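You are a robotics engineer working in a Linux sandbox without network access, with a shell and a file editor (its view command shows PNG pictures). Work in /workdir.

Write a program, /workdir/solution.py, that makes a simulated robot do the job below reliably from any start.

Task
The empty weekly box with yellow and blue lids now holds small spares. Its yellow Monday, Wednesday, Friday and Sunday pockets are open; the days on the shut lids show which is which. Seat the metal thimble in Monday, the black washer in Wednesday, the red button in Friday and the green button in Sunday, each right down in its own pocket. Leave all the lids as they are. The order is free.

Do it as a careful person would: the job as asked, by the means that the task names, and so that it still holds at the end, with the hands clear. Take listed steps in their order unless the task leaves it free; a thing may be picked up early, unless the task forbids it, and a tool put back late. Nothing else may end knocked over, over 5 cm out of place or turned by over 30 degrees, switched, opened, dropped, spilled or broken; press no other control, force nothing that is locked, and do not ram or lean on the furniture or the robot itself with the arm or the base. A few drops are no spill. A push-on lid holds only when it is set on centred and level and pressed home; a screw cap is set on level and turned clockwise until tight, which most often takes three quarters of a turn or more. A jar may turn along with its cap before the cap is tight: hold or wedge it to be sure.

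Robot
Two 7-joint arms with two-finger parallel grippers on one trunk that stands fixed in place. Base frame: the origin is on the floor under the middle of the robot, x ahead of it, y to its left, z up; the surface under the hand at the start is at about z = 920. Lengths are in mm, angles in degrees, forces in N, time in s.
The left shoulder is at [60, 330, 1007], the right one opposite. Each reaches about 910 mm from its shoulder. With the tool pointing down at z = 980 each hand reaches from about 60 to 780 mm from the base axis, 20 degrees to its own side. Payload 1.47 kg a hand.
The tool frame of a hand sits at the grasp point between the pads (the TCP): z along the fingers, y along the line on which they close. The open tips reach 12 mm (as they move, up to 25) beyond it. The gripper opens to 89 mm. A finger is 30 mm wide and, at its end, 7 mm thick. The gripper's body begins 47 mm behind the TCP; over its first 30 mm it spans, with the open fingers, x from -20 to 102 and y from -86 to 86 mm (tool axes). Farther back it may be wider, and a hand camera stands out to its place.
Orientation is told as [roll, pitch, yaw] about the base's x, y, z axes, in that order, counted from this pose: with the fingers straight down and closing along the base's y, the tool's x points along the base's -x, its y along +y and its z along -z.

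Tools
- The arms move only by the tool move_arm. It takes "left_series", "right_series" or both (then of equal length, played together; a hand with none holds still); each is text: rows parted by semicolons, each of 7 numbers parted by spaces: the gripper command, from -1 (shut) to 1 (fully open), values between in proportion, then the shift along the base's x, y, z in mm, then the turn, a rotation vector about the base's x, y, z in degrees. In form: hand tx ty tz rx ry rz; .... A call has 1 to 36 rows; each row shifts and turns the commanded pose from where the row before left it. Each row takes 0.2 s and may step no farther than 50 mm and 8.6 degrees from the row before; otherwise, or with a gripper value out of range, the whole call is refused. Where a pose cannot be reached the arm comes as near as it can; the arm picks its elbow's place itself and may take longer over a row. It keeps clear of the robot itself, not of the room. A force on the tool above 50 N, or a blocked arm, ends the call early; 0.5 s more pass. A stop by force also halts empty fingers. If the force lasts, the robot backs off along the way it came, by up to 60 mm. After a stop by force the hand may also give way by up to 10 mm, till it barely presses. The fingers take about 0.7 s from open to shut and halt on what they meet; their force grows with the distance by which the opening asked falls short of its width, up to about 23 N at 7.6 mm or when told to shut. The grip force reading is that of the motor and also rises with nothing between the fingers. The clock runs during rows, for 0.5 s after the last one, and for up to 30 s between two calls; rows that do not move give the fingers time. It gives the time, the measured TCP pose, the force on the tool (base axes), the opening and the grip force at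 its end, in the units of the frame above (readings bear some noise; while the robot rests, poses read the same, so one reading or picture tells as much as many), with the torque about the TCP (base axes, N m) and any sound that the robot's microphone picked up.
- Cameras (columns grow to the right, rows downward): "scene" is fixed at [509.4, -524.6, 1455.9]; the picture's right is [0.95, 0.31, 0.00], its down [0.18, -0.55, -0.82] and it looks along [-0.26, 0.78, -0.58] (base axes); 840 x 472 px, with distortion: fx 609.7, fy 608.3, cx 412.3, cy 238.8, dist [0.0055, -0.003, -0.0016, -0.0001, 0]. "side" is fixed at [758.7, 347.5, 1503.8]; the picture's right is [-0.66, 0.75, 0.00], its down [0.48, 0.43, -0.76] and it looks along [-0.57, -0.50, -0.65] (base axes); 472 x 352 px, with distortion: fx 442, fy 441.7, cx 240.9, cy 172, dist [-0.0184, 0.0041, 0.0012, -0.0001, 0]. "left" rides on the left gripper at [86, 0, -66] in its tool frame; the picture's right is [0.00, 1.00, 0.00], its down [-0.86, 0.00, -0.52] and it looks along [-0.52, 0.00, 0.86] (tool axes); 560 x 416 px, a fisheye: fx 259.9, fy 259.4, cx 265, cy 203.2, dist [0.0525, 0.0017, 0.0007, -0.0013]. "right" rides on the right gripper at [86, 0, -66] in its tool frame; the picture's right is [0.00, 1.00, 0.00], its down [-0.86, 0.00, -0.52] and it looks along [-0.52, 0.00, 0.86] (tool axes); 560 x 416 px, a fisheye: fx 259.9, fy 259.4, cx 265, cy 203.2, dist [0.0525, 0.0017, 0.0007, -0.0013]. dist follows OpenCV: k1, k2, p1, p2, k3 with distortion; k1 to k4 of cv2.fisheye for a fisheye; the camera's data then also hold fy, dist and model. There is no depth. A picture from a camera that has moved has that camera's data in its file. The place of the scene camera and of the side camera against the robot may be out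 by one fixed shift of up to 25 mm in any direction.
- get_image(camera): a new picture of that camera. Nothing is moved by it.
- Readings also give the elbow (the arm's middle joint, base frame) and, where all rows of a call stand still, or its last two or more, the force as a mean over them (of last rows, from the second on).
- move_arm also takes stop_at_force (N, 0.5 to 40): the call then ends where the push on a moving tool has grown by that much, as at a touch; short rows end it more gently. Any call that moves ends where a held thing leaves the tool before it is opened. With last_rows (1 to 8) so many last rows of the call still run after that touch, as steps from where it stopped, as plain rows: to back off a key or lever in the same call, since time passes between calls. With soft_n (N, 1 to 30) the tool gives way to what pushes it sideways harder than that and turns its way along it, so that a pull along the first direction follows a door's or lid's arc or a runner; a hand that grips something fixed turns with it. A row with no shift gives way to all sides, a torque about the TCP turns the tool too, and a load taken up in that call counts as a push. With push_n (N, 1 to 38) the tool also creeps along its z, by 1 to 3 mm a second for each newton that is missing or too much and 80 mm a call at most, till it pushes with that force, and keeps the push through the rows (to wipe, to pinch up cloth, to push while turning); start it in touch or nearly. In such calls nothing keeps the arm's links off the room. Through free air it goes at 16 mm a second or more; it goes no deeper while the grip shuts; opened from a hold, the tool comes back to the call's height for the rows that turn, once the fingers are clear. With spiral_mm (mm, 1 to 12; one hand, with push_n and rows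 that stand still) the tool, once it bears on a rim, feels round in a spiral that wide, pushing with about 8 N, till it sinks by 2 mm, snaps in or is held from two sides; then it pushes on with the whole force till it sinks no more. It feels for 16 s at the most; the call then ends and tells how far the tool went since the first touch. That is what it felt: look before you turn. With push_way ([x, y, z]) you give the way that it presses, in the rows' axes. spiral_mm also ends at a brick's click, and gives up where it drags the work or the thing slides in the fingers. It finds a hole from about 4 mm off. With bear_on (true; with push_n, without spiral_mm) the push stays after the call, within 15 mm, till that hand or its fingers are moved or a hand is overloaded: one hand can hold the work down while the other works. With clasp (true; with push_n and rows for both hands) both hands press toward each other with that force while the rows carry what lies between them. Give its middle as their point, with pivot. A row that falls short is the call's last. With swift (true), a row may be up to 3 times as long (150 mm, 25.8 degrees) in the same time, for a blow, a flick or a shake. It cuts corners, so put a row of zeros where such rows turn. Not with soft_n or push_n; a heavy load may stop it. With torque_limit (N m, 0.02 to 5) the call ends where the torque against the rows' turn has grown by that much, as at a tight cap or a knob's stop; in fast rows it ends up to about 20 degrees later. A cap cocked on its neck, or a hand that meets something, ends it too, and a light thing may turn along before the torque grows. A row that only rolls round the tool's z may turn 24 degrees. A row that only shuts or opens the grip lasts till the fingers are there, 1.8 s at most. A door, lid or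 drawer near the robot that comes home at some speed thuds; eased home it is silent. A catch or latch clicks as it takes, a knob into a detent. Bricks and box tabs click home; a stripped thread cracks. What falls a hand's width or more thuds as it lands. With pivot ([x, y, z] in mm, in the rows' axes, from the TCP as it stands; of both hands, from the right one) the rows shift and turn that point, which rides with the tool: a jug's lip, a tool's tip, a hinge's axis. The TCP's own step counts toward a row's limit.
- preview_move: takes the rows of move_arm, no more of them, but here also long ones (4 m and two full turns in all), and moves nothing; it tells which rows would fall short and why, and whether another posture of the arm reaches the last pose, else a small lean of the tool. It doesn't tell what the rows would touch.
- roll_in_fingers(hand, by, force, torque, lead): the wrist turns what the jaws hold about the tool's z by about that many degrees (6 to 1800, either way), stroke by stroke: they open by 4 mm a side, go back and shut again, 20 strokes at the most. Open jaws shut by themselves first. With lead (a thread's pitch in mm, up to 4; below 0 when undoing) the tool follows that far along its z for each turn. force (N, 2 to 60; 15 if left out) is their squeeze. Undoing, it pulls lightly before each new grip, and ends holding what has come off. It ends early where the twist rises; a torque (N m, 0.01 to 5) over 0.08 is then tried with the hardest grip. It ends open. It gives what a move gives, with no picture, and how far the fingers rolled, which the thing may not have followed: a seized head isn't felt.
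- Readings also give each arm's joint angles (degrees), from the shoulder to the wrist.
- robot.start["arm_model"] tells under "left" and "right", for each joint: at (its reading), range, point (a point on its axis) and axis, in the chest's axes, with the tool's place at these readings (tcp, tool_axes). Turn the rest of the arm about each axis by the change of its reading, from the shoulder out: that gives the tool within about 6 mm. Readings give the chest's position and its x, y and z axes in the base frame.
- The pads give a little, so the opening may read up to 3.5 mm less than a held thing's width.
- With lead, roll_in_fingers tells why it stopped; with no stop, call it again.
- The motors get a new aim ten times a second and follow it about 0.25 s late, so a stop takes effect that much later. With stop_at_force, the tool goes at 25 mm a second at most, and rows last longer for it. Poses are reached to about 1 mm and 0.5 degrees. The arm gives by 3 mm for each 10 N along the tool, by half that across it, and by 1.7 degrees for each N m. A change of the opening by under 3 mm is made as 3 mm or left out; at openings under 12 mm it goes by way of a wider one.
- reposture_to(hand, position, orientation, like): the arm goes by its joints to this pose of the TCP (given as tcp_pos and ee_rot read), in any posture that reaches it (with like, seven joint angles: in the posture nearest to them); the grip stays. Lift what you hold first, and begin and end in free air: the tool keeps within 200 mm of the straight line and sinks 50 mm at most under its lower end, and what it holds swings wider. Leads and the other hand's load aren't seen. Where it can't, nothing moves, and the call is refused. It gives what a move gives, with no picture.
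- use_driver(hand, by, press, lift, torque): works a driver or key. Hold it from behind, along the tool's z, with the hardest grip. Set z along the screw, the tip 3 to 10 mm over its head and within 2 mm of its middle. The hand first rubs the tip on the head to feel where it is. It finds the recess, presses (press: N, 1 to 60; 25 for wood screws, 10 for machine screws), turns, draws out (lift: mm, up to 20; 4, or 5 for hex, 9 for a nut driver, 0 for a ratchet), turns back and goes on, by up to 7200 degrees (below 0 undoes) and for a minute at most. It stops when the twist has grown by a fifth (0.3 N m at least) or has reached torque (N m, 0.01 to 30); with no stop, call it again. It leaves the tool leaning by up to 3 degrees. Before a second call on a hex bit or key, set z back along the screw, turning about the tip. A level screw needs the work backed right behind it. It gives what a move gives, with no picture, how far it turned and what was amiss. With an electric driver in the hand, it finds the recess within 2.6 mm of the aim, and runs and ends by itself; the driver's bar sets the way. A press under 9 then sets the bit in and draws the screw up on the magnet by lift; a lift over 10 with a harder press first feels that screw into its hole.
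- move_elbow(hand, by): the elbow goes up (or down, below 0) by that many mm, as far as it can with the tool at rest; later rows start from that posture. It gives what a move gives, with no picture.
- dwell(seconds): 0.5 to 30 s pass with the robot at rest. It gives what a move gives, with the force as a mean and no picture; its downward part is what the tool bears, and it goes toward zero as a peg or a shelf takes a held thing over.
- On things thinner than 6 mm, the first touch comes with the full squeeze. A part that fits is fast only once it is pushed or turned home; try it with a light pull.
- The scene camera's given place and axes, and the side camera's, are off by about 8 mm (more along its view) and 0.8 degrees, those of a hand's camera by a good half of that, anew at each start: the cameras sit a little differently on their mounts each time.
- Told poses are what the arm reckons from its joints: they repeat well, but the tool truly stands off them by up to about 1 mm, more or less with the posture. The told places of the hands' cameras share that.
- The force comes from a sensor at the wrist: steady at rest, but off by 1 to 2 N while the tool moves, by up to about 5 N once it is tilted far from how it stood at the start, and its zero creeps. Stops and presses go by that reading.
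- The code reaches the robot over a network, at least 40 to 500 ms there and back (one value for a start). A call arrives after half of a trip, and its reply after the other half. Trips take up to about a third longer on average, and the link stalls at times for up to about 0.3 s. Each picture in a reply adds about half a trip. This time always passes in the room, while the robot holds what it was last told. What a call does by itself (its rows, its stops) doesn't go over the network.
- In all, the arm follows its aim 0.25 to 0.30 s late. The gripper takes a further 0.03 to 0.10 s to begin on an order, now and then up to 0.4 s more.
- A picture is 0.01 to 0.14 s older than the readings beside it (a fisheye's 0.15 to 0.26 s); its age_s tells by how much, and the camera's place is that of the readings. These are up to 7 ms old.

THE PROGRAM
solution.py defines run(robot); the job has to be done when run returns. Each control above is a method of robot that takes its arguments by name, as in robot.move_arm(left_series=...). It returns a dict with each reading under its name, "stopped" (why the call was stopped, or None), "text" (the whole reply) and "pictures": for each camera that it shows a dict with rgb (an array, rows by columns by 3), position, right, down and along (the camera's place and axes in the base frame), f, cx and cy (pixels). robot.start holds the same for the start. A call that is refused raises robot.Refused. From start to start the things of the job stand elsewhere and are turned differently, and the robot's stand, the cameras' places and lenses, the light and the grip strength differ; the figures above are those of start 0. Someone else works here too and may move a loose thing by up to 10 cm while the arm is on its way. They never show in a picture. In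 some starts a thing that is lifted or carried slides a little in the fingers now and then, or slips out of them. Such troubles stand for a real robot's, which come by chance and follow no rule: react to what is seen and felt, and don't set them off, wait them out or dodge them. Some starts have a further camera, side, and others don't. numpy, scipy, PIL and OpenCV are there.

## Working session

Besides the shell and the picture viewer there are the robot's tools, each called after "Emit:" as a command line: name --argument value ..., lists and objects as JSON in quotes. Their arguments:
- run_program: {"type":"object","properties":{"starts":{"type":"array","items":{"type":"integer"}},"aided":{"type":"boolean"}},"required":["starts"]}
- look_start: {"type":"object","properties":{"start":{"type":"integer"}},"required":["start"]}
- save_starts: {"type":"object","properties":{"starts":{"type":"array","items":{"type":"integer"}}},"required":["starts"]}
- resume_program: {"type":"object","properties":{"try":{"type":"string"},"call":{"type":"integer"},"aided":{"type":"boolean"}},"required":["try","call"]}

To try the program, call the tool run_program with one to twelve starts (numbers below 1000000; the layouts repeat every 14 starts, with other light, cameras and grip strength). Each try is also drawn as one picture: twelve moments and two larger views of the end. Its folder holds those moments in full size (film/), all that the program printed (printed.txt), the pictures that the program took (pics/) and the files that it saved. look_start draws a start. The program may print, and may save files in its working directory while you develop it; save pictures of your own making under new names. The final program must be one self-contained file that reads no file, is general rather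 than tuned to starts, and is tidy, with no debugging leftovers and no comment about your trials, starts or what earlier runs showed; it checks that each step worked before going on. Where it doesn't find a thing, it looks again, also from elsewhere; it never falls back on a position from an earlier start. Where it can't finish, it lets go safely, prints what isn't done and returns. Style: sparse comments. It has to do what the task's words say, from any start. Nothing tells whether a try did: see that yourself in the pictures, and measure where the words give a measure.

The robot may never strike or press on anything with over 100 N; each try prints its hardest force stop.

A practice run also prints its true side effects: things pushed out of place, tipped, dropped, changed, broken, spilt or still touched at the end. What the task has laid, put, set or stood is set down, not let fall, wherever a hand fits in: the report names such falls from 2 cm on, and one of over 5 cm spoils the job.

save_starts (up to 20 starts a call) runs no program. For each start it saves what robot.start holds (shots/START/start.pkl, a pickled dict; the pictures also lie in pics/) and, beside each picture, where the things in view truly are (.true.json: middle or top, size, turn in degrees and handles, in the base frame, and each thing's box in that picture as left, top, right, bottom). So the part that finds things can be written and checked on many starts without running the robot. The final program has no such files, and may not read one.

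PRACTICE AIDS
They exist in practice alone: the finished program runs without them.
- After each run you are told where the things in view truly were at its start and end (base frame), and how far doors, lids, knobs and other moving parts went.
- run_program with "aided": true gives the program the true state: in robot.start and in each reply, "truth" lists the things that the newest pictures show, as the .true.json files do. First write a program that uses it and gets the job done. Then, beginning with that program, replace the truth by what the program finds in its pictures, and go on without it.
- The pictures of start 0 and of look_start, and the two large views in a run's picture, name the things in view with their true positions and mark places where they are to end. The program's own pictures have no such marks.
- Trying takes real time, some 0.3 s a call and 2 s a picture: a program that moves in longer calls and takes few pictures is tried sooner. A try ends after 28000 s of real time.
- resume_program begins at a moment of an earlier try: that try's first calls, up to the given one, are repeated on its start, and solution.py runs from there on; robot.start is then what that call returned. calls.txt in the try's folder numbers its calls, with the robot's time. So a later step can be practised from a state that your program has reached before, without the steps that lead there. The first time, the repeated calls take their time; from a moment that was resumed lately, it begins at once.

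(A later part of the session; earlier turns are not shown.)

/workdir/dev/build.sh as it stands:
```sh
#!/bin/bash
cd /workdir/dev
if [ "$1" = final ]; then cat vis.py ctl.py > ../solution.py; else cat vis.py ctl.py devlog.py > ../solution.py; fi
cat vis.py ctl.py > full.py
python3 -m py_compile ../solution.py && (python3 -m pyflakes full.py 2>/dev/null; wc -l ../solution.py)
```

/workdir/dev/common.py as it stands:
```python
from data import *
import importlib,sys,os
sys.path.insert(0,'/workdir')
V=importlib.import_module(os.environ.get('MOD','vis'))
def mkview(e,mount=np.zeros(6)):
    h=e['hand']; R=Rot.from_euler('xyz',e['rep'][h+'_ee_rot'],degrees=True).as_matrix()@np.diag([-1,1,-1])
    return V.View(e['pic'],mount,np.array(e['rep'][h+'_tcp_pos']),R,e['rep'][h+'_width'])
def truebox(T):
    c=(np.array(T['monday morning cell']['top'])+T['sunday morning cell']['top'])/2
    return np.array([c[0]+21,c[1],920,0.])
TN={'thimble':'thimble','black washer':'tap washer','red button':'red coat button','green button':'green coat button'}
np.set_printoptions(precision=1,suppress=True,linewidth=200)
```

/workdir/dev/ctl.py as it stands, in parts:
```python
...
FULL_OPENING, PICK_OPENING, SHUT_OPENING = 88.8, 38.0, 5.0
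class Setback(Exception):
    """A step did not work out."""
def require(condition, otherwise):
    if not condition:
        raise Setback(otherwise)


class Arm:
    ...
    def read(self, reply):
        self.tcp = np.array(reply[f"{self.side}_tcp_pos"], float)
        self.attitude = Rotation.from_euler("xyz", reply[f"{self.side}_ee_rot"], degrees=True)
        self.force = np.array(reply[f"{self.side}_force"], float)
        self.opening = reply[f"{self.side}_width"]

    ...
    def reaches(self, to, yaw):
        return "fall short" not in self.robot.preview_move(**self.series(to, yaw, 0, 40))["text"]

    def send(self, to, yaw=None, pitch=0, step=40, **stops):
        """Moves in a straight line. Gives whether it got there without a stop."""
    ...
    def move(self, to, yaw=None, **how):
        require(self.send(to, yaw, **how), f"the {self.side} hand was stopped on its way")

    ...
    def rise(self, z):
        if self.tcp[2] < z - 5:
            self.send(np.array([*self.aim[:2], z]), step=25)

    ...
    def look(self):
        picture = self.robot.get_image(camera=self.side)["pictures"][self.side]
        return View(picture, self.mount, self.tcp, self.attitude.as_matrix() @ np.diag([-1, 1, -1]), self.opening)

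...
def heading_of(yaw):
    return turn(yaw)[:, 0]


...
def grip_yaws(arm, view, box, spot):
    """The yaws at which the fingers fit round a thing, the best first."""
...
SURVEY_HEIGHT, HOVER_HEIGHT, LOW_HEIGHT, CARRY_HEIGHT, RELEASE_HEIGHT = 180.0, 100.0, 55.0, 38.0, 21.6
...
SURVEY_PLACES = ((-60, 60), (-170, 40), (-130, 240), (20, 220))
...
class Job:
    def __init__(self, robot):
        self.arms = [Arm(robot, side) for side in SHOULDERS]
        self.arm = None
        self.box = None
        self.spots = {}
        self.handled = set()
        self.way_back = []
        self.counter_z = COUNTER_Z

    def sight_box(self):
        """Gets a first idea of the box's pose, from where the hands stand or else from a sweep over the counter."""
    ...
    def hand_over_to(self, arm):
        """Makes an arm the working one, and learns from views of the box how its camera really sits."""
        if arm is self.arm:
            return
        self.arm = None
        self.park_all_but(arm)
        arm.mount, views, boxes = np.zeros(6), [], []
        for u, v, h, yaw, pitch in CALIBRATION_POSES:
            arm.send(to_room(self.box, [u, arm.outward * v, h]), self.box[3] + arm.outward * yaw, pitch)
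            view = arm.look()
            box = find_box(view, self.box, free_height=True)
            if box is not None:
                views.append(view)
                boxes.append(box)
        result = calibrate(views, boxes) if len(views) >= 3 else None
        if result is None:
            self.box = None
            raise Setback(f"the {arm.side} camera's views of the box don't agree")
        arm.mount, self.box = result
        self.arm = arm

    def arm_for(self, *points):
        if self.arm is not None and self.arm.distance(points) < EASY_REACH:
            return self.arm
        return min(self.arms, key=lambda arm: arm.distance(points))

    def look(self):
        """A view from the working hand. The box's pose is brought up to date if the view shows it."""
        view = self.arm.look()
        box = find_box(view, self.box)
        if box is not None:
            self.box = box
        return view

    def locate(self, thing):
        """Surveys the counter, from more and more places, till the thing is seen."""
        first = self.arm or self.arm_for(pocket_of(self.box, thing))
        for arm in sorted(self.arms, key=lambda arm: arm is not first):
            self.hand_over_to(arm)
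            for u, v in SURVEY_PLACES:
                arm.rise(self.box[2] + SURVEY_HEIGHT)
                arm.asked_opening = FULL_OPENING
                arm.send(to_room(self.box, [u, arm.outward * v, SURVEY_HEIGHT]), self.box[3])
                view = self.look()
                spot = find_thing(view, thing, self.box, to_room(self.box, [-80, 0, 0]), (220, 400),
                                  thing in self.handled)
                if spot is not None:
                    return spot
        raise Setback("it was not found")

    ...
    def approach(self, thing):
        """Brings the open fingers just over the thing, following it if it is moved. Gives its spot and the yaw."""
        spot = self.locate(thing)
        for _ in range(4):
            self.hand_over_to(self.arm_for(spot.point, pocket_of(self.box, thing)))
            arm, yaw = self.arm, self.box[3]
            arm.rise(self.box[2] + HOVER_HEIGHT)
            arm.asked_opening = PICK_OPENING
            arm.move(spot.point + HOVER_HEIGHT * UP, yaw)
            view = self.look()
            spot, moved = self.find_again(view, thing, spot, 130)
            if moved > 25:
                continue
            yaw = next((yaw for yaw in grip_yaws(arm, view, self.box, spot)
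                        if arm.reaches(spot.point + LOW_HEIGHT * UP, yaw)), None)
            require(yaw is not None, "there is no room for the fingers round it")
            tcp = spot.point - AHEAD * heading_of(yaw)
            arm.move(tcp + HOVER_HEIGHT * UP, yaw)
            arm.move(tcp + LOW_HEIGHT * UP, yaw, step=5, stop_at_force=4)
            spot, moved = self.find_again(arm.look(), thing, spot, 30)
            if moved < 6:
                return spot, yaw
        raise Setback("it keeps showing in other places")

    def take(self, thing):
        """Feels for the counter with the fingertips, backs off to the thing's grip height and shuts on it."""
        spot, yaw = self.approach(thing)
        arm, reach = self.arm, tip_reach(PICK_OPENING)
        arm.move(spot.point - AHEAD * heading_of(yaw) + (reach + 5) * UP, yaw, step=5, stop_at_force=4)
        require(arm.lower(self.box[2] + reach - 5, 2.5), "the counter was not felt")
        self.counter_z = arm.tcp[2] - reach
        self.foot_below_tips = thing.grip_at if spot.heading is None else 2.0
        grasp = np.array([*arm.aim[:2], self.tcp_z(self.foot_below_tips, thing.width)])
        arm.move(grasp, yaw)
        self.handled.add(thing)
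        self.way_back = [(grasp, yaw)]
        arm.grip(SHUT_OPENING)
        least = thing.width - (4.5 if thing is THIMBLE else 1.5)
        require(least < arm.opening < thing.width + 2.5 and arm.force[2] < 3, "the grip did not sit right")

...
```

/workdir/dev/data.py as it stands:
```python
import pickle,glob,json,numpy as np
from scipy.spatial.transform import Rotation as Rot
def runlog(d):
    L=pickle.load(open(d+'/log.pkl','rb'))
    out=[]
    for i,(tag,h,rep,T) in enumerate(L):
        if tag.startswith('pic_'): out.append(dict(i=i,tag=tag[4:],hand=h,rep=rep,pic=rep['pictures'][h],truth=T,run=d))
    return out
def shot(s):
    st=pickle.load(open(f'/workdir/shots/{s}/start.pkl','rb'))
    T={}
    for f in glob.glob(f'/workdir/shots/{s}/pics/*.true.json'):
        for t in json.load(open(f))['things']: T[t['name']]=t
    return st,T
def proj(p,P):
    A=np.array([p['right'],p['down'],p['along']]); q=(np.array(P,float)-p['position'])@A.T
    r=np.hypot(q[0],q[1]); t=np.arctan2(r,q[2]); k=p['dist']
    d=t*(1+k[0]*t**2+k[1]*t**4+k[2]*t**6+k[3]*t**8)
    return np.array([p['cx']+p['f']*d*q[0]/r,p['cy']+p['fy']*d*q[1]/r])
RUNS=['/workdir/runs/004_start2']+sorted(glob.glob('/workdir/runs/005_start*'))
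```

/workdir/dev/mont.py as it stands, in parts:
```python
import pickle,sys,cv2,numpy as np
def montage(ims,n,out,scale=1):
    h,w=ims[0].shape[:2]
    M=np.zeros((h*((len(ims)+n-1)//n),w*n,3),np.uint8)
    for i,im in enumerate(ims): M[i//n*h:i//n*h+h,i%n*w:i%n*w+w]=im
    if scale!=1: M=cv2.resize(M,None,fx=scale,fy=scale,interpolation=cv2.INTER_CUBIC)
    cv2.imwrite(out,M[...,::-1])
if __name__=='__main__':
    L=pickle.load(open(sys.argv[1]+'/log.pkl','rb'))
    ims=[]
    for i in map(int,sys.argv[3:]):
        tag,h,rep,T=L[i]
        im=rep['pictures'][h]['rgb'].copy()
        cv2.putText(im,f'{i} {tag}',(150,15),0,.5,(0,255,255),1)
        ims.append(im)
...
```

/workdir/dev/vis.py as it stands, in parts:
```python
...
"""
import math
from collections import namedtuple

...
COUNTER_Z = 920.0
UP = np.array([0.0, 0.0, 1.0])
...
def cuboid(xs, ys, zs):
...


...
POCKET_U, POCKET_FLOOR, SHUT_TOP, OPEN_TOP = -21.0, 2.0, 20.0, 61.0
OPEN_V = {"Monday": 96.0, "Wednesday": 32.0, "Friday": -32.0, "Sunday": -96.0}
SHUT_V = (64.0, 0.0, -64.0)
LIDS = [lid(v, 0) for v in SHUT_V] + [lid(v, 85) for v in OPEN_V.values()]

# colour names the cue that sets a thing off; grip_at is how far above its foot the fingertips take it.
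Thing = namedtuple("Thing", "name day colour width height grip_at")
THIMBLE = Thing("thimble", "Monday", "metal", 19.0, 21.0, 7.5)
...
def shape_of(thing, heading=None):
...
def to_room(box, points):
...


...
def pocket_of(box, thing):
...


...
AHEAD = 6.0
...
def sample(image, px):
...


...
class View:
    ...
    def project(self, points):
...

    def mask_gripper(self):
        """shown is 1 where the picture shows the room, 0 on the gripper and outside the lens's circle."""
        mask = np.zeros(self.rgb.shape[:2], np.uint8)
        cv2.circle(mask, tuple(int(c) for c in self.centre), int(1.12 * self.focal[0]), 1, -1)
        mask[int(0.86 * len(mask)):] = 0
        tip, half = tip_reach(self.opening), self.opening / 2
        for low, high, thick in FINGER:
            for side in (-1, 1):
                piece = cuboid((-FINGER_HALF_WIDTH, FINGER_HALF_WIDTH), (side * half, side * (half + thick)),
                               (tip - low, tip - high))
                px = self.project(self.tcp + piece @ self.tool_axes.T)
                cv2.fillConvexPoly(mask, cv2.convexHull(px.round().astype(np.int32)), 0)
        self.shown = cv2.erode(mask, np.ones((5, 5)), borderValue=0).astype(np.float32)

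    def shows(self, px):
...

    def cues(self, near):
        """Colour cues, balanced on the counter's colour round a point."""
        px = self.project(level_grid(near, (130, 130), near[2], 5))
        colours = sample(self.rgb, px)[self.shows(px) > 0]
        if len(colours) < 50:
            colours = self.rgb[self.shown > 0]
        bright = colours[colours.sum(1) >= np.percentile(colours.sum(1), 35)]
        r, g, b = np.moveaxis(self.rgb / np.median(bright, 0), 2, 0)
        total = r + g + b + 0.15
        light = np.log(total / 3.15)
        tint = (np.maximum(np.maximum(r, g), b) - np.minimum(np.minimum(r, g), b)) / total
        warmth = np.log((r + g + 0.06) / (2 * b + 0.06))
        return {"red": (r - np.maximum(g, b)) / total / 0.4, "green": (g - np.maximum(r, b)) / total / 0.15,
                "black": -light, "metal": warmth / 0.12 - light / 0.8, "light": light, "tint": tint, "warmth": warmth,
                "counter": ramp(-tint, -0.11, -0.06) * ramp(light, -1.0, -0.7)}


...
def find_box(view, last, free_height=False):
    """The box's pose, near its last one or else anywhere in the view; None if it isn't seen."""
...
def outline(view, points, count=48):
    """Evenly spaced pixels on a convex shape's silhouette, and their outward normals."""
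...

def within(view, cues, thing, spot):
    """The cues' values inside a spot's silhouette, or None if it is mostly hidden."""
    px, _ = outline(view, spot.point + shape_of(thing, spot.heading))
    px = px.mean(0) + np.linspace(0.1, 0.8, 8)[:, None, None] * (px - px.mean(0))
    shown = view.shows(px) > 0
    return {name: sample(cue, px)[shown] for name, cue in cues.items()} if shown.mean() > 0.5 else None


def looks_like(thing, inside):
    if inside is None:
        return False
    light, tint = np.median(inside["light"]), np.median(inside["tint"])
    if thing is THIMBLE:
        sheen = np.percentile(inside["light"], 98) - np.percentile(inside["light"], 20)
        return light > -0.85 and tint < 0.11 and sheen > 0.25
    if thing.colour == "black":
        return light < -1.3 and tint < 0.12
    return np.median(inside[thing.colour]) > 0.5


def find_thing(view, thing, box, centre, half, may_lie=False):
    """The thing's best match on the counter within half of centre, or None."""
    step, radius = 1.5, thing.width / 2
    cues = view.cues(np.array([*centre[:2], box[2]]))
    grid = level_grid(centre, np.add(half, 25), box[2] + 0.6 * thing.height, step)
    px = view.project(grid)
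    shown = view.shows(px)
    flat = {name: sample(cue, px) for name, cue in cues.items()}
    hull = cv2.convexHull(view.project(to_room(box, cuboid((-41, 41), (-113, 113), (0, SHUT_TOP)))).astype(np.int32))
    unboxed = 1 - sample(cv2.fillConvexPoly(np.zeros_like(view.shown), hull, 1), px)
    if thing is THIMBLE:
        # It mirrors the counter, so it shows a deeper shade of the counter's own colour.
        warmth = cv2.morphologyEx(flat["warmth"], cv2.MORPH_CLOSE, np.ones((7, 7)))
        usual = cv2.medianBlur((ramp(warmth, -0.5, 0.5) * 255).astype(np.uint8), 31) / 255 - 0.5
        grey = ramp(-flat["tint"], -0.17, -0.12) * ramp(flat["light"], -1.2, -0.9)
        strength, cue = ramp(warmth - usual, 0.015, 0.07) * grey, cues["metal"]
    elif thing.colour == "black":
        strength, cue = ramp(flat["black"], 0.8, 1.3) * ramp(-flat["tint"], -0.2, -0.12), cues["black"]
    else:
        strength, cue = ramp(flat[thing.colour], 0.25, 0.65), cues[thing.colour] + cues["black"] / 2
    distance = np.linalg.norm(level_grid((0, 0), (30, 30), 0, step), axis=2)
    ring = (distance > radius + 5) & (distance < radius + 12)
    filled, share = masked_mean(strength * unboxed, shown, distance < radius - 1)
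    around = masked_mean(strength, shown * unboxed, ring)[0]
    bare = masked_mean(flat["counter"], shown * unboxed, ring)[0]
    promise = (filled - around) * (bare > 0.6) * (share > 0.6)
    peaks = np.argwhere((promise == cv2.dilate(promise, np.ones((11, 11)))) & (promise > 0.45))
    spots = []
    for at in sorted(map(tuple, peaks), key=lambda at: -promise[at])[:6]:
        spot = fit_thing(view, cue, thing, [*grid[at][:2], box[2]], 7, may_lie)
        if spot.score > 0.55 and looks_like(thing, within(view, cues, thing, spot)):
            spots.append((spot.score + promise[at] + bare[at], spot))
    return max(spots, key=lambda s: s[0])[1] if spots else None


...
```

```bash
cd /workdir/dev && cat > t_fp.py <<'E'
from common import *
from mont import montage
import cv2
cal=pickle.load(open('cal.pkl','rb'))
out=[]
def show(v,rgb,sp):
    P=sp.point+[0,0,10]; u=v.project(P); half=50*260/np.linalg.norm(P-v.position); k=150/half
    M=np.array([[k,0,150-k*u[0]],[0,k,150-k*u[1]]]); im=cv2.warpAffine(rgb,M,(300,300),flags=cv2.INTER_CUBIC)
    for p in V.outline(v,sp.point+V.shape_of(V.THIMBLE))[0]: cv2.circle(im,tuple(int(x) for x in (p-u)*k+150),1,(0,255,255),-1)
    out.append(im)
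for d in RUNS[1:]:
    e=[e for e in runlog(d) if e['tag']=='survey'][1]; c=cal[d,e['hand']]; v=mkview(e,c[0])
    sp=V.find_thing(v,V.THIMBLE,c[1],c[1][:2]-[80,0],(220,400))
    if sp: show(v,e['pic']['rgb'],sp)
st,T=shot(6); v=mkview(dict(hand='left',rep=st,pic=st['pictures']['left'])); box=V.find_box(v,None,True)
show(v,st['pictures']['left']['rgb'],V.find_thing(v,V.THIMBLE,box,box[:2]-[80,0],(220,400)))
montage(out,4,'/tmp/a.png')
E
python3 t_fp.py; wc -l vis.py ctl.py
```

```text
  420 vis.py
  372 ctl.py
  792 total
```

View /tmp/a.png

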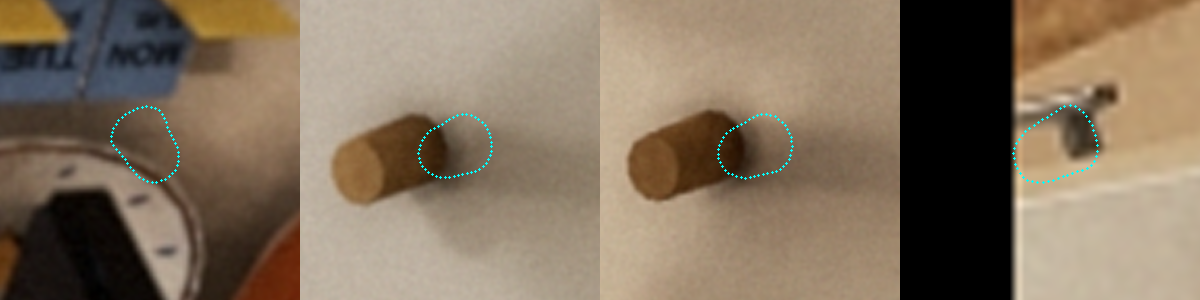

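```bash
cd /workdir/dev && python3 - <<'E'
s=open('vis.py').read()
s=s.replace('''        warmth = np.log((r + g + 0.06) / (2 * b + 0.06))
''','''        warmth = np.log((r + g + 0.06) / (2 * b + 0.06))
        span = int(np.clip(16 * self.focal[0] / np.linalg.norm(near - self.position), 7, 31))
        glint = cv2.morphologyEx(light, cv2.MORPH_TOPHAT, cv2.getStructuringElement(cv2.MORPH_ELLIPSE, (span, span)))
''').replace('''"black": -light, "metal": warmth / 0.12 - light / 0.8, "light": light, "tint": tint, "warmth": warmth,
''','''"black": -light, "metal": warmth / 0.12 - light / 0.8,
                "light": light, "tint": tint, "warmth": warmth, "glint": glint,
''')
s=s.replace('''        sheen = np.percentile(inside["light"], 98) - np.percentile(inside["light"], 20)
        return light > -0.85 and tint < 0.11 and sheen > 0.25
''','''        return light > -0.85 and np.percentile(inside["tint"], 85) < 0.14 and inside["glint"].max() > 0.2
''').replace("if shown.mean() > 0.5 else None","if shown.mean() > 0.8 else None")
open('vis.py','w').write(s)
E
cat > t_gl.py <<'E'
from common import *
cal=pickle.load(open('cal.pkl','rb'))
w=V.within; A=[];B=[]
def within(view,cues,th,spot):
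    r=w(view,cues,th,spot)
    if r: (A if np.linalg.norm((spot.point-P)[:2])<8 else B).append((100*r['glint'].max(),100*np.percentile(r['tint'],85),100*np.median(r['light']),100*spot.score))
    return r
V.within=within
for d in RUNS[1:]:
    for e in runlog(d):
        if e['tag'] not in('survey','hover','low','above','cal','check'): continue
        c=cal[d,e['hand']]; v=mkview(e,c[0]); P=np.array(e['truth']['thimble']['centre'])
        V.find_thing(v,V.THIMBLE,c[1],c[1][:2]-[80,0],(220,400))
for s in range(14):
    st,T=shot(s); v=mkview(dict(hand='left',rep=st,pic=st['pictures']['left'])); box=V.find_box(v,None,True)
    if box is None: continue
    P=np.array(T['thimble']['centre'])+(box-truebox(T))[:3];V.find_thing(v,V.THIMBLE,box,box[:2]-[80,0],(220,400))
A=np.array(A);B=np.array(B); print(len(A),np.percentile(A,[0,10,50,100],axis=0)); print(len(B)); print(B[(B[:,0]>12)&(B[:,1]<16)&(B[:,2]>-90)])
E
python3 t_gl.py
```

```text
34 [[ 36.5   5.2 -66.7  56.7]
 [ 47.7   6.2 -52.   68.1]
 [ 60.7   7.3 -40.4  85.4]
 [ 88.5   9.  -18.8  97.1]]
121
[[ 74.5  12.6 -89.6  65.2]
 [ 75.8  15.9 -19.4  65.2]
 [ 14.1   6.2 -43.7  77.7]
 [ 47.2   5.9 -86.9  64. ]
 [ 26.3   6.3 -62.6  56.9]
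 [ 24.4  10.7 -76.6  80.3]
 [ 22.5  10.6 -78.4  83.5]
 [ 15.4   8.1  -7.   59.8]
 [ 33.6  12.2 -21.2  62.4]
 [ 51.6   3.6 -72.   59.2]
 [ 33.1   5.8 -89.7  60.4]
 [ 42.9   5.8 -88.6  56.7]
 [ 27.1   7.8 -71.2  70.8]
 [ 40.8  15.9 -20.8  73. ]
 [ 52.7   5.2 -87.2  68.5]
 [ 54.2   8.8 -87.9  59.5]
 [ 57.4   7.1 -89.4  56.4]
 [ 39.4   3.6 -72.3  71.3]
 [ 25.7   9.  -69.6  78.2]
 [ 13.9  14.6  -1.4  80.4]
 [ 40.7  14.5  -6.7  77.3]
 [ 33.9   6.2 -82.7  70.7]
 [ 19.2   9.8 -78.5  85.7]
 [ 67.6   3.  -63.9  55.9]
 [ 54.5   3.  -61.3  62.4]
 [ 23.9   7.7 -84.8  60.1]
 [ 24.9   8.9 -88.2  73. ]
 [ 48.   10.6 -51.9  71.8]
 [ 41.7   8.5 -86.9  79.5]
 [ 35.1   8.  -76.6  73.6]
 [ 14.8  10.5 -28.6  63. ]
 [ 57.4   5.9 -83.8  73.4]
 [ 52.2  13.  -47.7  81. ]
 [ 18.1   7.1 -17.3  95.7]
 [ 23.4   6.3 -76.1  71.8]
 [ 21.5   8.1 -86.6  84.3]
 [ 28.2   6.2 -88.8  65. ]
 [ 22.2  11.9 -38.6  59.1]
 [ 20.8  12.3 -31.2  71.2]
 [ 24.1   9.6 -25.2  64.3]
 [ 35.1   8.7 -87.5  69.4]
 [ 14.6   6.3 -84.9  73.5]
 [ 19.9   6.2 -83.4  76.9]
 [ 15.5   7.6 -60.4  66.4]
 [ 49.    6.9 -86.3  77. ]
 [ 22.6   5.5 -80.5  63.5]
 [ 23.9   7.5 -77.9  72.6]
 [ 16.5   9.3 -67.   74.1]
 [ 36.7   6.5 -65.9  66.8]
 [ 50.9   8.  -88.8  70.4]
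 [ 22.1   7.6 -39.1  58.6]
 [ 24.5  11.8 -34.3  59.6]
 [ 13.2  12.2 -43.9  74.2]]
```

```bash
cd /workdir/dev && python3 - <<'E'
s=open('vis.py').read()
s=s.replace('inside["glint"].max() > 0.2','inside["glint"].max() > 0.28').replace("(promise > 0.45))","(promise > 0.6))")
open('vis.py','w').write(s)
s=open('ctl.py').read()
a=s.index("    def locate(self, thing):"); b=s.index("    def take(self, thing):")
s=s[:a]+'''    def find(self, view, thing, centre, half):
        return find_thing(view, thing, self.box, centre, half, may_lie=thing in self.handled)

    def sightings(self, thing):
        """Surveys the counter from place after place, and yields the spots where the thing seems to show."""
        first = self.arm or self.arm_for(pocket_of(self.box, thing))
        for arm in sorted(self.arms, key=lambda arm: arm is not first):
            for u, v in SURVEY_PLACES:
                self.hand_over_to(arm)
                arm.asked_opening = FULL_OPENING
                arm.send(to_room(self.box, [u, arm.outward * v, SURVEY_HEIGHT]), self.box[3])
                view = self.look()
                spot = self.find(view, thing, to_room(self.box, [-80, 0, 0]), (220, 400))
                if spot is not None:
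                    yield spot

    def hover_over(self, thing):
        """Brings the working hand over the thing, following it if it is moved. Gives the view and its spot."""
        for spot in self.sightings(thing):
            for _ in range(4):
                self.hand_over_to(self.arm_for(spot.point, pocket_of(self.box, thing)))
                self.arm.asked_opening = PICK_OPENING
                self.arm.send(spot.point + HOVER_HEIGHT * UP, self.box[3])
                view = self.look()
                spot, before = self.find(view, thing, spot.point, (130, 130)), spot
                if spot is None:
                    break
                if np.linalg.norm(spot.point - before.point) < 25:
                    return view, spot
        raise Setback("it was not found")

    def approach(self, thing):
        """Brings the open fingers just over the thing, turned so that they fit. Gives its spot and their yaw."""
        view, spot = self.hover_over(thing)
        arm = self.arm
        yaw = next((yaw for yaw in grip_yaws(arm, view, self.box, spot)
                    if arm.reaches(spot.point + LOW_HEIGHT * UP, yaw)), None)
        require(yaw is not None, "there is no room for the fingers round it")
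        tcp = spot.point - AHEAD * heading_of(yaw)
        arm.move(tcp + HOVER_HEIGHT * UP, yaw)
        arm.move(tcp + LOW_HEIGHT * UP, yaw, step=5, stop_at_force=4)
        seen = self.find(arm.look(), thing, spot.point, (20, 20))
        require(seen is not None and np.linalg.norm(seen.point - spot.point) < 7, "it is no longer where it was seen")
        return seen, yaw

'''+s[b:]
s=s.replace("        self.spots = {}\n","").replace("        self.counter_z = COUNTER_Z\n","        self.counter_z = COUNTER_Z\n        self.foot_below_tips = 0.0\n")
s=s.replace("        arm.rise(self.box[2] + HOVER_HEIGHT)\n\n    def is_seated","        arm.rise(self.counter_z + HOVER_HEIGHT)\n\n    def is_seated")
open('ctl.py','w').write(s)
E
python3 t_all.py | grep -v "^(" ; ./build.sh
```

```text
FALSE /workdir/runs/005_start3 thimble Spot(point=array([605.9,  47.7, 919.6]), score=0.7130048871040344, heading=None)
FALSE /workdir/runs/005_start8 thimble Spot(point=array([556.9, 103.8, 918.5]), score=0.7067459225654602, heading=None)
2 nobox
MISS ('green button', 'start') 13
838 ../solution.py
```

Emit:
run_program --starts '[5]'

```text
start 5: the program ran to its end; ended at 231 s after 148 calls; force stops 0; side effects: none; picture: runs/006_start5/film.png
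truly, at the start (base frame, mm): thimble middle [571.0, 131.0, 930.0], turned 142.0 degrees; monday morning cell top [519.0, 46.0, 922.0], turned -90.0 degrees; tap washer middle [470.0, -78.0, 922.0], turned -113.0 degrees; wednesday morning cell top [519.0, -18.0, 922.0], turned -90.0 degrees; red coat button middle [408.0, 32.0, 922.0], turned -80.0 degrees; friday morning cell top [519.0, -82.0, 922.0], turned -90.0 degrees; green coat button middle [535.0, -193.0, 922.0], turned -85.0 degrees; sunday morning cell top [519.0, -146.0, 922.0], turned -90.0 degrees; bottle cork middle [430.0, -270.0, 937.0], turned -90.0 degrees; sunday morning lid middle [535.0, -146.0, 960.0], turned to 85.0 degrees (shut 0.0, open 85.0); saturday morning lid middle [516.0, -114.0, 939.0], turned to -0.0 degrees (shut 0.0, open 85.0); friday morning lid middle [535.0, -82.0, 960.0], turned to 85.0 degrees (shut 0.0, open 85.0); thursday morning lid middle [516.0, -50.0, 939.0], turned to -0.0 degrees (shut 0.0, open 85.0); sunday evening lid middle [563.0, -146.0, 939.0], turned to -0.0 degrees (shut 0.0, open 85.0); wednesday morning lid middle [535.0, -18.0, 960.0], turned to 85.0 degrees (shut 0.0, open 85.0); saturday evening lid middle [563.0, -114.0, 939.0], turned to -0.0 degrees (shut 0.0, open 85.0)
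truly, at the end (base frame, mm): thimble middle [522.0, 49.0, 932.0], turned 149.0 degrees; monday morning cell top [519.0, 46.0, 922.0], turned -90.0 degrees; tap washer middle [518.0, -18.0, 924.0], turned -117.0 degrees; wednesday morning cell top [519.0, -18.0, 922.0], turned -90.0 degrees; red coat button middle [520.0, -81.0, 924.0], turned -81.0 degrees; friday morning cell top [519.0, -82.0, 922.0], turned -90.0 degrees; green coat button middle [535.0, -193.0, 922.0], turned -85.0 degrees; sunday morning cell top [519.0, -146.0, 922.0], turned -90.0 degrees; bottle cork middle [430.0, -270.0, 937.0], turned -90.0 degrees; kitchen scale tare button middle [424.0, 595.0, 939.0], slid to -0.0 (shut 0.0, open 2.0); sunday morning lid middle [535.0, -146.0, 960.0], turned to 85.0 degrees (shut 0.0, open 85.0); brass pestle middle [622.0, -288.0, 936.0], turned 179.0 degrees; saturday morning lid middle [516.0, -114.0, 939.0], turned to -0.0 degrees (shut 0.0, open 85.0); kitchen scale middle [510.0, 650.0, 929.0], turned -90.0 degrees; sunday evening lid middle [563.0, -146.0, 939.0], turned to -0.0 degrees (shut 0.0, open 85.0); chilled lamb cube middle [651.0, 400.0, 937.0], turned 180.0 degrees
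truly, parts that move: sunday morning lid turns from 0 (shut) to 85 (open) degrees: 85 at the start, 85 to 85 on the way, 85 at the end; saturday morning lid turns from 0 (shut) to 85 (open) degrees: -0 at the start, -0 to -0 on the way, -0 at the end; friday morning lid turns from 0 (shut) to 85 (open) degrees: 85 at the start, 85 to 85 on the way, 85 at the end; thursday morning lid turns from 0 (shut) to 85 (open) degrees: -0 at the start, -0 to -0 on the way, -0 at the end; sunday evening lid turns from 0 (shut) to 85 (open) degrees: -0 at the start, -0 to -0 on the way, -0 at the end; wednesday morning lid turns from 0 (shut) to 85 (open) degrees: 85 at the start, 85 to 85 on the way, 85 at the end; saturday evening lid turns from 0 (shut) to 85 (open) degrees: -0 at the start, -0 to -0 on the way, -0 at the end; monday morning lid turns from 0 (shut) to 85 (open) degrees: 85 at the start, 85 to 85 on the way, 85 at the end
green button: it is no longer where it was seen
green button: it is no longer where it was seen
green button: it is no longer where it was seen
green button: it is no longer where it was seen
green button: it is no longer where it was seen
green button: it is no longer where it was seen
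Not done: the green button is not seated in Sunday.
```

```bash
cd /workdir/dev && sed -n 1,200p ../runs/006_start5/out.txt | grep -v "fit_box" | cut -c1-150 | awk 'NR<=48 || (NR>=128 && NR<=146)'
cat > pics.py <<'E'
import pickle,sys,cv2,glob
from mont import montage
d=sys.argv[1] if '/' in sys.argv[1] else sorted(glob.glob('/workdir/runs/*_start'+sys.argv[1]))[-1]
L=pickle.load(open(d+'/views.pkl','rb')); ims=[]
for i in map(int,sys.argv[3:]):
    im=L[i]['pic']['rgb'].copy(); cv2.putText(im,f"{i} {L[i]['tag']}",(120,15),0,.5,(0,255,255),1); ims.append(im)
montage(ims,int(sys.argv[2]),'/tmp/a.png')
E
grep PIC ../runs/006_start5/out.txt | tail -22 | head -6
```

```text
  PIC 0 seat/sight_box
    find_box [537.4 -51.2 920.1  -0.3]
park park_all_but r 3.7 [ 299.5 -380.4 1149.7] err [-0.5 -0.4 -0.3] yaw 0 F [-0.1 -0.1  0. ] w 88.8 
hand_over_to sightings l 6.3 [ 506.6  -31.2 1019.7] err [ 0.1 -0.1 -0.3] yaw -30.3 F [-0.2  0.  -0.1] w 88.8 
  PIC 1 sightings/hand_over_to
    find_box [538.8 -47.  918.5  -0.1]
hand_over_to sightings l 10.2 [ 506.5  -30.7 1019.8] err [ 0.   0.4 -0.2] yaw 59.7 F [ 0.2 -0.1  0.1] w 88.8 
  PIC 2 sightings/hand_over_to
    find_box [537.4 -49.8 918.7  -0.5]
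hand_over_to sightings l 13.3 [ 486.9  -31.2 1030. ] err [ 0.4 -0.2  0. ] yaw -0.3 F [0.3 0.6 0. ] w 88.8 
  PIC 3 sightings/hand_over_to
    find_box [538.8 -48.1 918.4  -0.4]
hand_over_to sightings l 15.4 [ 477.8    9.7 1100. ] err [0.1 0.6 0. ] yaw -0.3 F [ 0.2 -0.2  0.2] w 88.8 
  PIC 4 sightings/hand_over_to
    find_box [537.4 -48.9 919.9  -0.3]
    calibrate (4, (array([-3.6,  3.4, -1.6, -0.2, -0.8,  0. ]), array([539.6, -48.9, 921.4,  -0.1])))
sightings hover_over l 17.3 [ 479.9   11.5 1101.4] err [0.2 0.2 0. ] yaw -0.1 F [0.  0.1 0. ] w 88.8 
  PIC 5 sightings/look
    find_box [539.6 -48.7 921.4  -0.2]
    find_thing ('thimble', (array([571.1, 133.1, 921.4]), 0.95, None))
hover_over approach l 19.9 [ 571.3  133.3 1021.5] err [0.2 0.2 0.1] yaw -0.2 F [-0.1  0.   0.1] w 38.4 
  PIC 6 hover_over/look
    find_box [539.6 -49.  921.4  -0. ]
    find_thing ('thimble', (array([570.6, 130.9, 921.4]), 0.66, None))
    grip_yaws [ -0.  15. -15.  30. -30.  45.  60.  75.  90. 105. 120. 135.]
move approach l 21.9 [ 565.   131.  1021.4] err [0.4 0.1 0. ] yaw -0.0 F [ 0.1 -0.2  0. ] w 38.4 
move approach l 25.0 [564.7 130.3 976.6] err [ 0.1 -0.6  0.2] yaw -0.0 F [ 0.  -0.1  0. ] w 38.4 
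  PIC 7 take/approach
    find_thing ('thimble', (array([571.1, 130.6, 921.4]), 0.73, None))
move take l 27.7 [565.4 130.8 950.3] err [ 0.3  0.2 -0.2] yaw -0.0 F [-0.3 -0.3  0. ] w 38.4 
lower take l 30.5 [565.6 130.6 944.8] err [ 0.4 -0.1  4.3] yaw None F [-0.2  0.2  0.7] w 38.4 STOP stopped in row 10 (left hand): the force on the too
move take l 31.7 [565.2 130.9 953.1] err [-0.4  0.3 -0.1] yaw -0.0 F [ 0.1  0.2 -0.2] w 38.4 
grip take l 33.5 [565.2 130.9 952.8] err [-0.2  0.2 -0.4] yaw None F [0.3 0.2 0. ] w 16.4 
carry bring_before_pocket l 35.0 [565.6 130.4 991.2] err [ 0.  -0.2 -0. ] yaw -0.0 F [ 0.1 -0.2 -0.2] w 16.4 
carry bring_before_pocket l 36.2 [565.7 130.6 991.4] err [0.1 0.  0.2] yaw -0.0 F [ 0.   0.  -0.1] w 16.4 
carry bring_before_pocket l 38.5 [454.9 130.3 991. ] err [ 0.2 -0.4 -0.2] yaw -0.0 F [ 0.2 -0.2 -0.6] w 16.4 
carry bring_before_pocket l 40.5 [454.7  46.7 991.1] err [ 0.1 -0.3 -0.1] yaw -0.0 F [0.1 0.3 0. ] w 16.4 
carry put_in l 42.7 [511.5  48.  990.9] err [-0.3  0.7 -0.3] yaw -0.1 F [-0.2  0.2 -0.1] w 16.4 
move settle l 45.6 [512.1  47.3 972.4] err [ 0.1 -0.   0.1] yaw -0.3 F [-0.1  0.   0. ] w 16.4 
lower put_in l 47.8 [512.4  47.2 967.1] err [ 0.3 -0.1 -0.2] yaw None F [ 0.  -0.2 -0.1] w 16.4 
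grip put_in l 49.3 [512.5  47.2 967.3] err [ 0.3 -0.1  0.1] yaw None F [-0.2  0.1  0. ] w 22.0 
move put_in l 50.9 [ 507.4   47.3 1022.5] err [0.  0.  0.2] yaw None F [-0.1 -0.1 -0.1] w 22.0 
is_seated seat l 52.4 [ 554.8   47.3 1021.5] err [-0.2  0.2  0.1] yaw -0.3 F [ 0.  -0.1  0.1] w 88.8 
  PIC 10 is_seated/look
    find_box [539.7 -48.6 921.4  -0. ]
    in_pocket ('thimble', np.True_)
sightings hover_over l 54.7 [ 479.3   11.5 1101.5] err [-0.4  0.   0.1] yaw -0.0 F [ 0.1 -0.2 -0.1] w 88.8 
  PIC 11 sightings/look
    grip_yaws [ -89.7  -74.7 -104.7]
move approach r 143.7 [ 535.8 -185.8 1018.3] err [ 1.1  0.  -0.4] yaw -89.7 F [-0.1 -0.3  0.1] w 38.0 
move approach r 146.5 [ 534.4 -186.4  973.7] err [-0.3 -0.6  0. ] yaw -89.7 F [ 0.2 -0.4 -0.1] w 37.6 
  PIC 29 take/approach
    find_thing ('green button', None)
SETBACK <run_path>.Setback: it is no longer where it was seen
rise back_off r 148.5 [ 533.5 -185.7 1020.2] err [-1.1  0.4 -0.1] yaw None F [ 0.1 -0.2 -0.3] w 37.6 
sightings hover_over r 151.9 [ 478.8 -108.8 1098.6] err [-0.5  0.3 -0.1] yaw 0.3 F [-0.1 -0.6  0. ] w 88.8 
  PIC 30 sightings/look
    find_box [539.8 -48.7 918.7   0.3]
    find_thing ('green button', (array([ 535.3, -191.6,  918.7]), 1.0, None))
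hover_over approach r 154.4 [ 535.3 -192.  1017.9] err [ 0.  -0.4 -0.8] yaw 0.3 F [ 0.  -0.1 -0.2] w 38.0 
  PIC 31 hover_over/look
    find_box [538.6 -48.7 918.7   0.3]
    find_thing ('green button', (array([ 534.5, -191.9,  918.7]), 1.0, None))
    grip_yaws [ -89.7  -74.7 -104.7]
move approach r 158.7 [ 534.7 -185.9 1018.5] err [ 0.2 -0.  -0.2] yaw -89.7 F [-0.1 -0.1 -0.3] w 38.0 
move approach r 161.6 [ 534.2 -185.6  973.6] err [-0.3  0.3 -0.1] yaw -89.7 F [ 0.  -0.4  0.2] w 38.0 
  PIC 32 take/approach
  PIC 23 take/approach
  PIC 24 put_in/refit_box
  PIC 25 put_in/refit_box
  PIC 26 is_seated/look
  PIC 27 sightings/look
  PIC 28 hover_over/look
```

```bash
cd /workdir/dev && python3 pics.py 5 3 27 28 29 6 7 9
```

```text
(no output)
```

View /tmp/a.png

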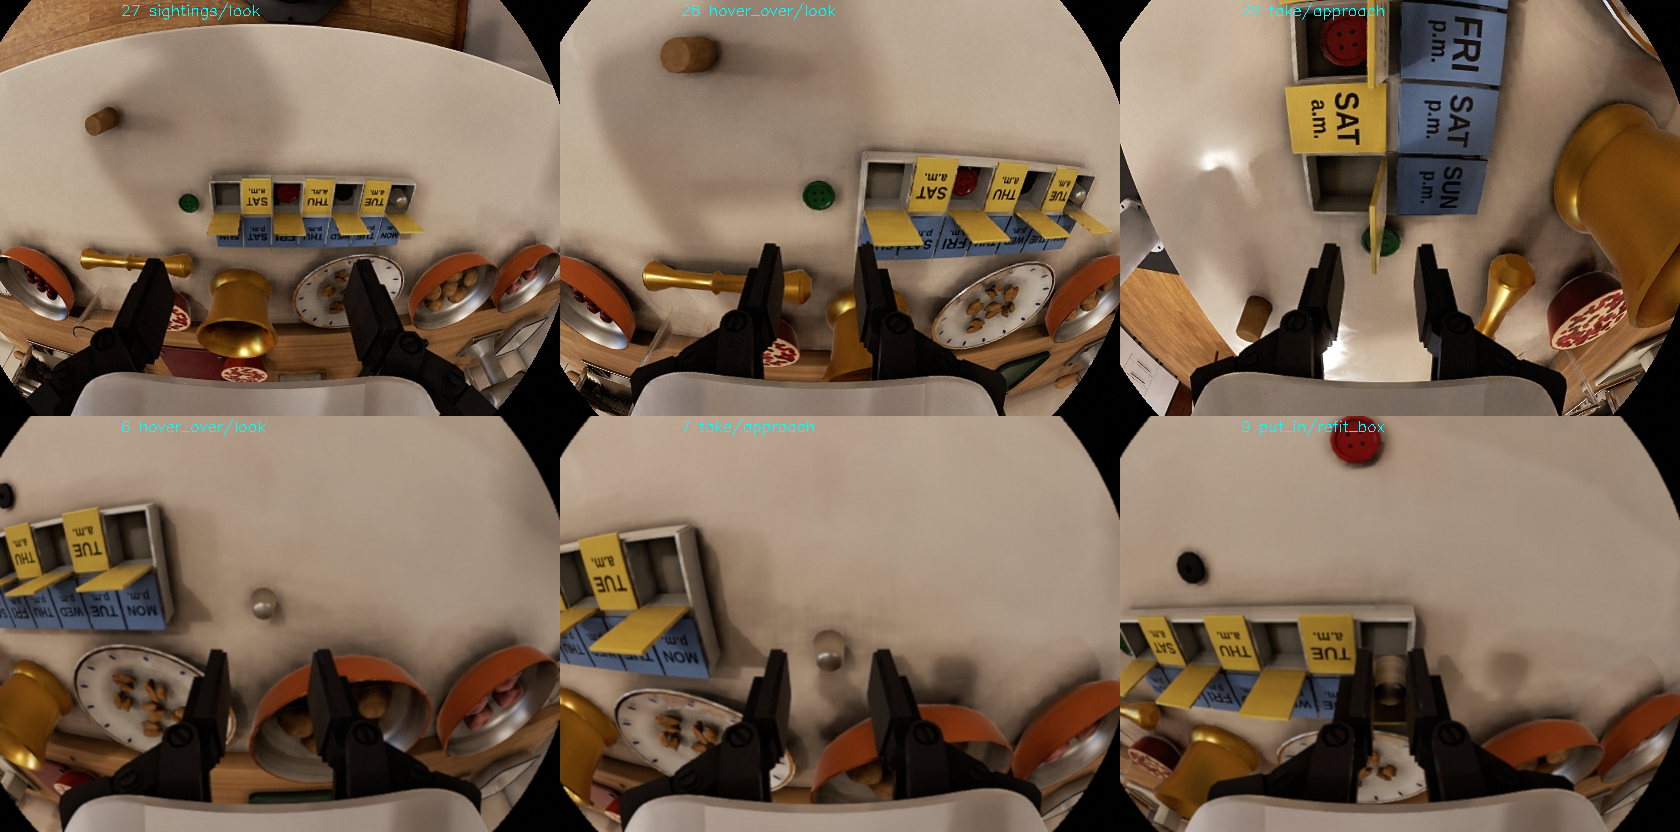

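```bash
cd /workdir/dev && python3 - <<'E'
s=open('vis.py').read()
s=s.replace("import math\n","import copy\nimport math\n")
s=s.replace('''                px = self.project(self.tcp + piece @ self.tool_axes.T)
                cv2.fillConvexPoly(mask, cv2.convexHull(px.round().astype(np.int32)), 0)
        self.shown = cv2.erode(mask, np.ones((5, 5)), borderValue=0).astype(np.float32)
''','''                self.blot(mask, self.tcp + piece @ self.tool_axes.T)
        self.shown = cv2.erode(mask, np.ones((5, 5)), borderValue=0).astype(np.float32)

    def blot(self, mask, corners):
        cv2.fillConvexPoly(mask, cv2.convexHull(self.project(corners).round().astype(np.int32)), 0)

    def without(self, box):
        """The same view with the box masked, too."""
        view = copy.copy(self)
        view.shown = self.shown.copy()
        for corners in BOX_PIECES:
            self.blot(view.shown, to_room(box, corners))
        return view
''')
s=s.replace('''for v in OPEN_V.values()]
''','''for v in OPEN_V.values()]
BOX_PIECES = ([cuboid((-43, 43), (v - 16, v + 16), (0, SHUT_TOP)) for v in range(-96, 97, 32)]
              + [cuboid((-9, 0), (v - 16, v + 16), (SHUT_TOP, OPEN_TOP)) for v in OPEN_V.values()])
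''')
s=s.replace('''def within(view, cues, thing, spot):
    """The cues' values inside a spot's silhouette, or None if it is mostly hidden."""
    px, _ = outline(view, spot.point + shape_of(thing, spot.heading))
    px = px.mean(0) + np.linspace(0.1, 0.8, 8)[:, None, None] * (px - px.mean(0))
    shown = view.shows(px) > 0
    return {name: sample(cue, px)[shown] for name, cue in cues.items()} if shown.mean() > 0.8 else None
''','''def inner_pixels(view, thing, spot):
    px, _ = outline(view, spot.point + shape_of(thing, spot.heading))
    return px.mean(0) + np.linspace(0.1, 0.8, 8)[:, None, None] * (px - px.mean(0))


def within(view, cues, thing, spot):
    """The cues' values inside a spot's silhouette, or None if much of it is hidden."""
    px = inner_pixels(view, thing, spot)
    shown = view.shows(px) > 0
    return {name: sample(cue, px)[shown] for name, cue in cues.items()} if shown.mean() > 0.7 else None
''')
s=s.replace('''    step, radius = 1.5, thing.width / 2
    cues = view.cues(''','''    view, step, radius = view.without(box), 1.5, thing.width / 2
    cues = view.cues(''')
s=s.replace('''    hull = cv2.convexHull(view.project(to_room(box, cuboid((-41, 41), (-113, 113), (0, SHUT_TOP)))).astype(np.int32))
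    unboxed = 1 - sample(cv2.fillConvexPoly(np.zeros_like(view.shown), hull, 1), px)
''','').replace("strength * unboxed","strength").replace("shown * unboxed","shown")
open('vis.py','w').write(s)
s=open('ctl.py').read()
s=s.replace('''        seen = self.find(arm.look(), thing, spot.point, (20, 20))
''','''        view = arm.look()
        if view.without(self.box).shows(inner_pixels(view, thing, spot)).mean() < 0.9:
            return spot, yaw
        seen = self.find(view, thing, spot.point, (20, 20))
''')
open('ctl.py','w').write(s)
E
python3 t_all.py | grep -v "^(" ; ./build.sh
cat > stat.sh <<'E'
#!/bin/bash
cd /workdir/runs; for d in $@; do echo "== $d: $(tail -1 $d/printed.txt)"; grep -h "SETBACK" $d/out.txt | cut -c20-; done
E
chmod +x stat.sh; ls ../runs/006_start5
```

```text
FALSE /workdir/runs/005_start8 thimble Spot(point=array([557.1, 103.8, 918.5]), score=0.6198175549507141, heading=None)
2 nobox
MISS ('green button', 'start') 13
856 ../solution.py
calls.txt
film
film.png
out.txt
pics
printed.txt
solution.py
views.pkl
```

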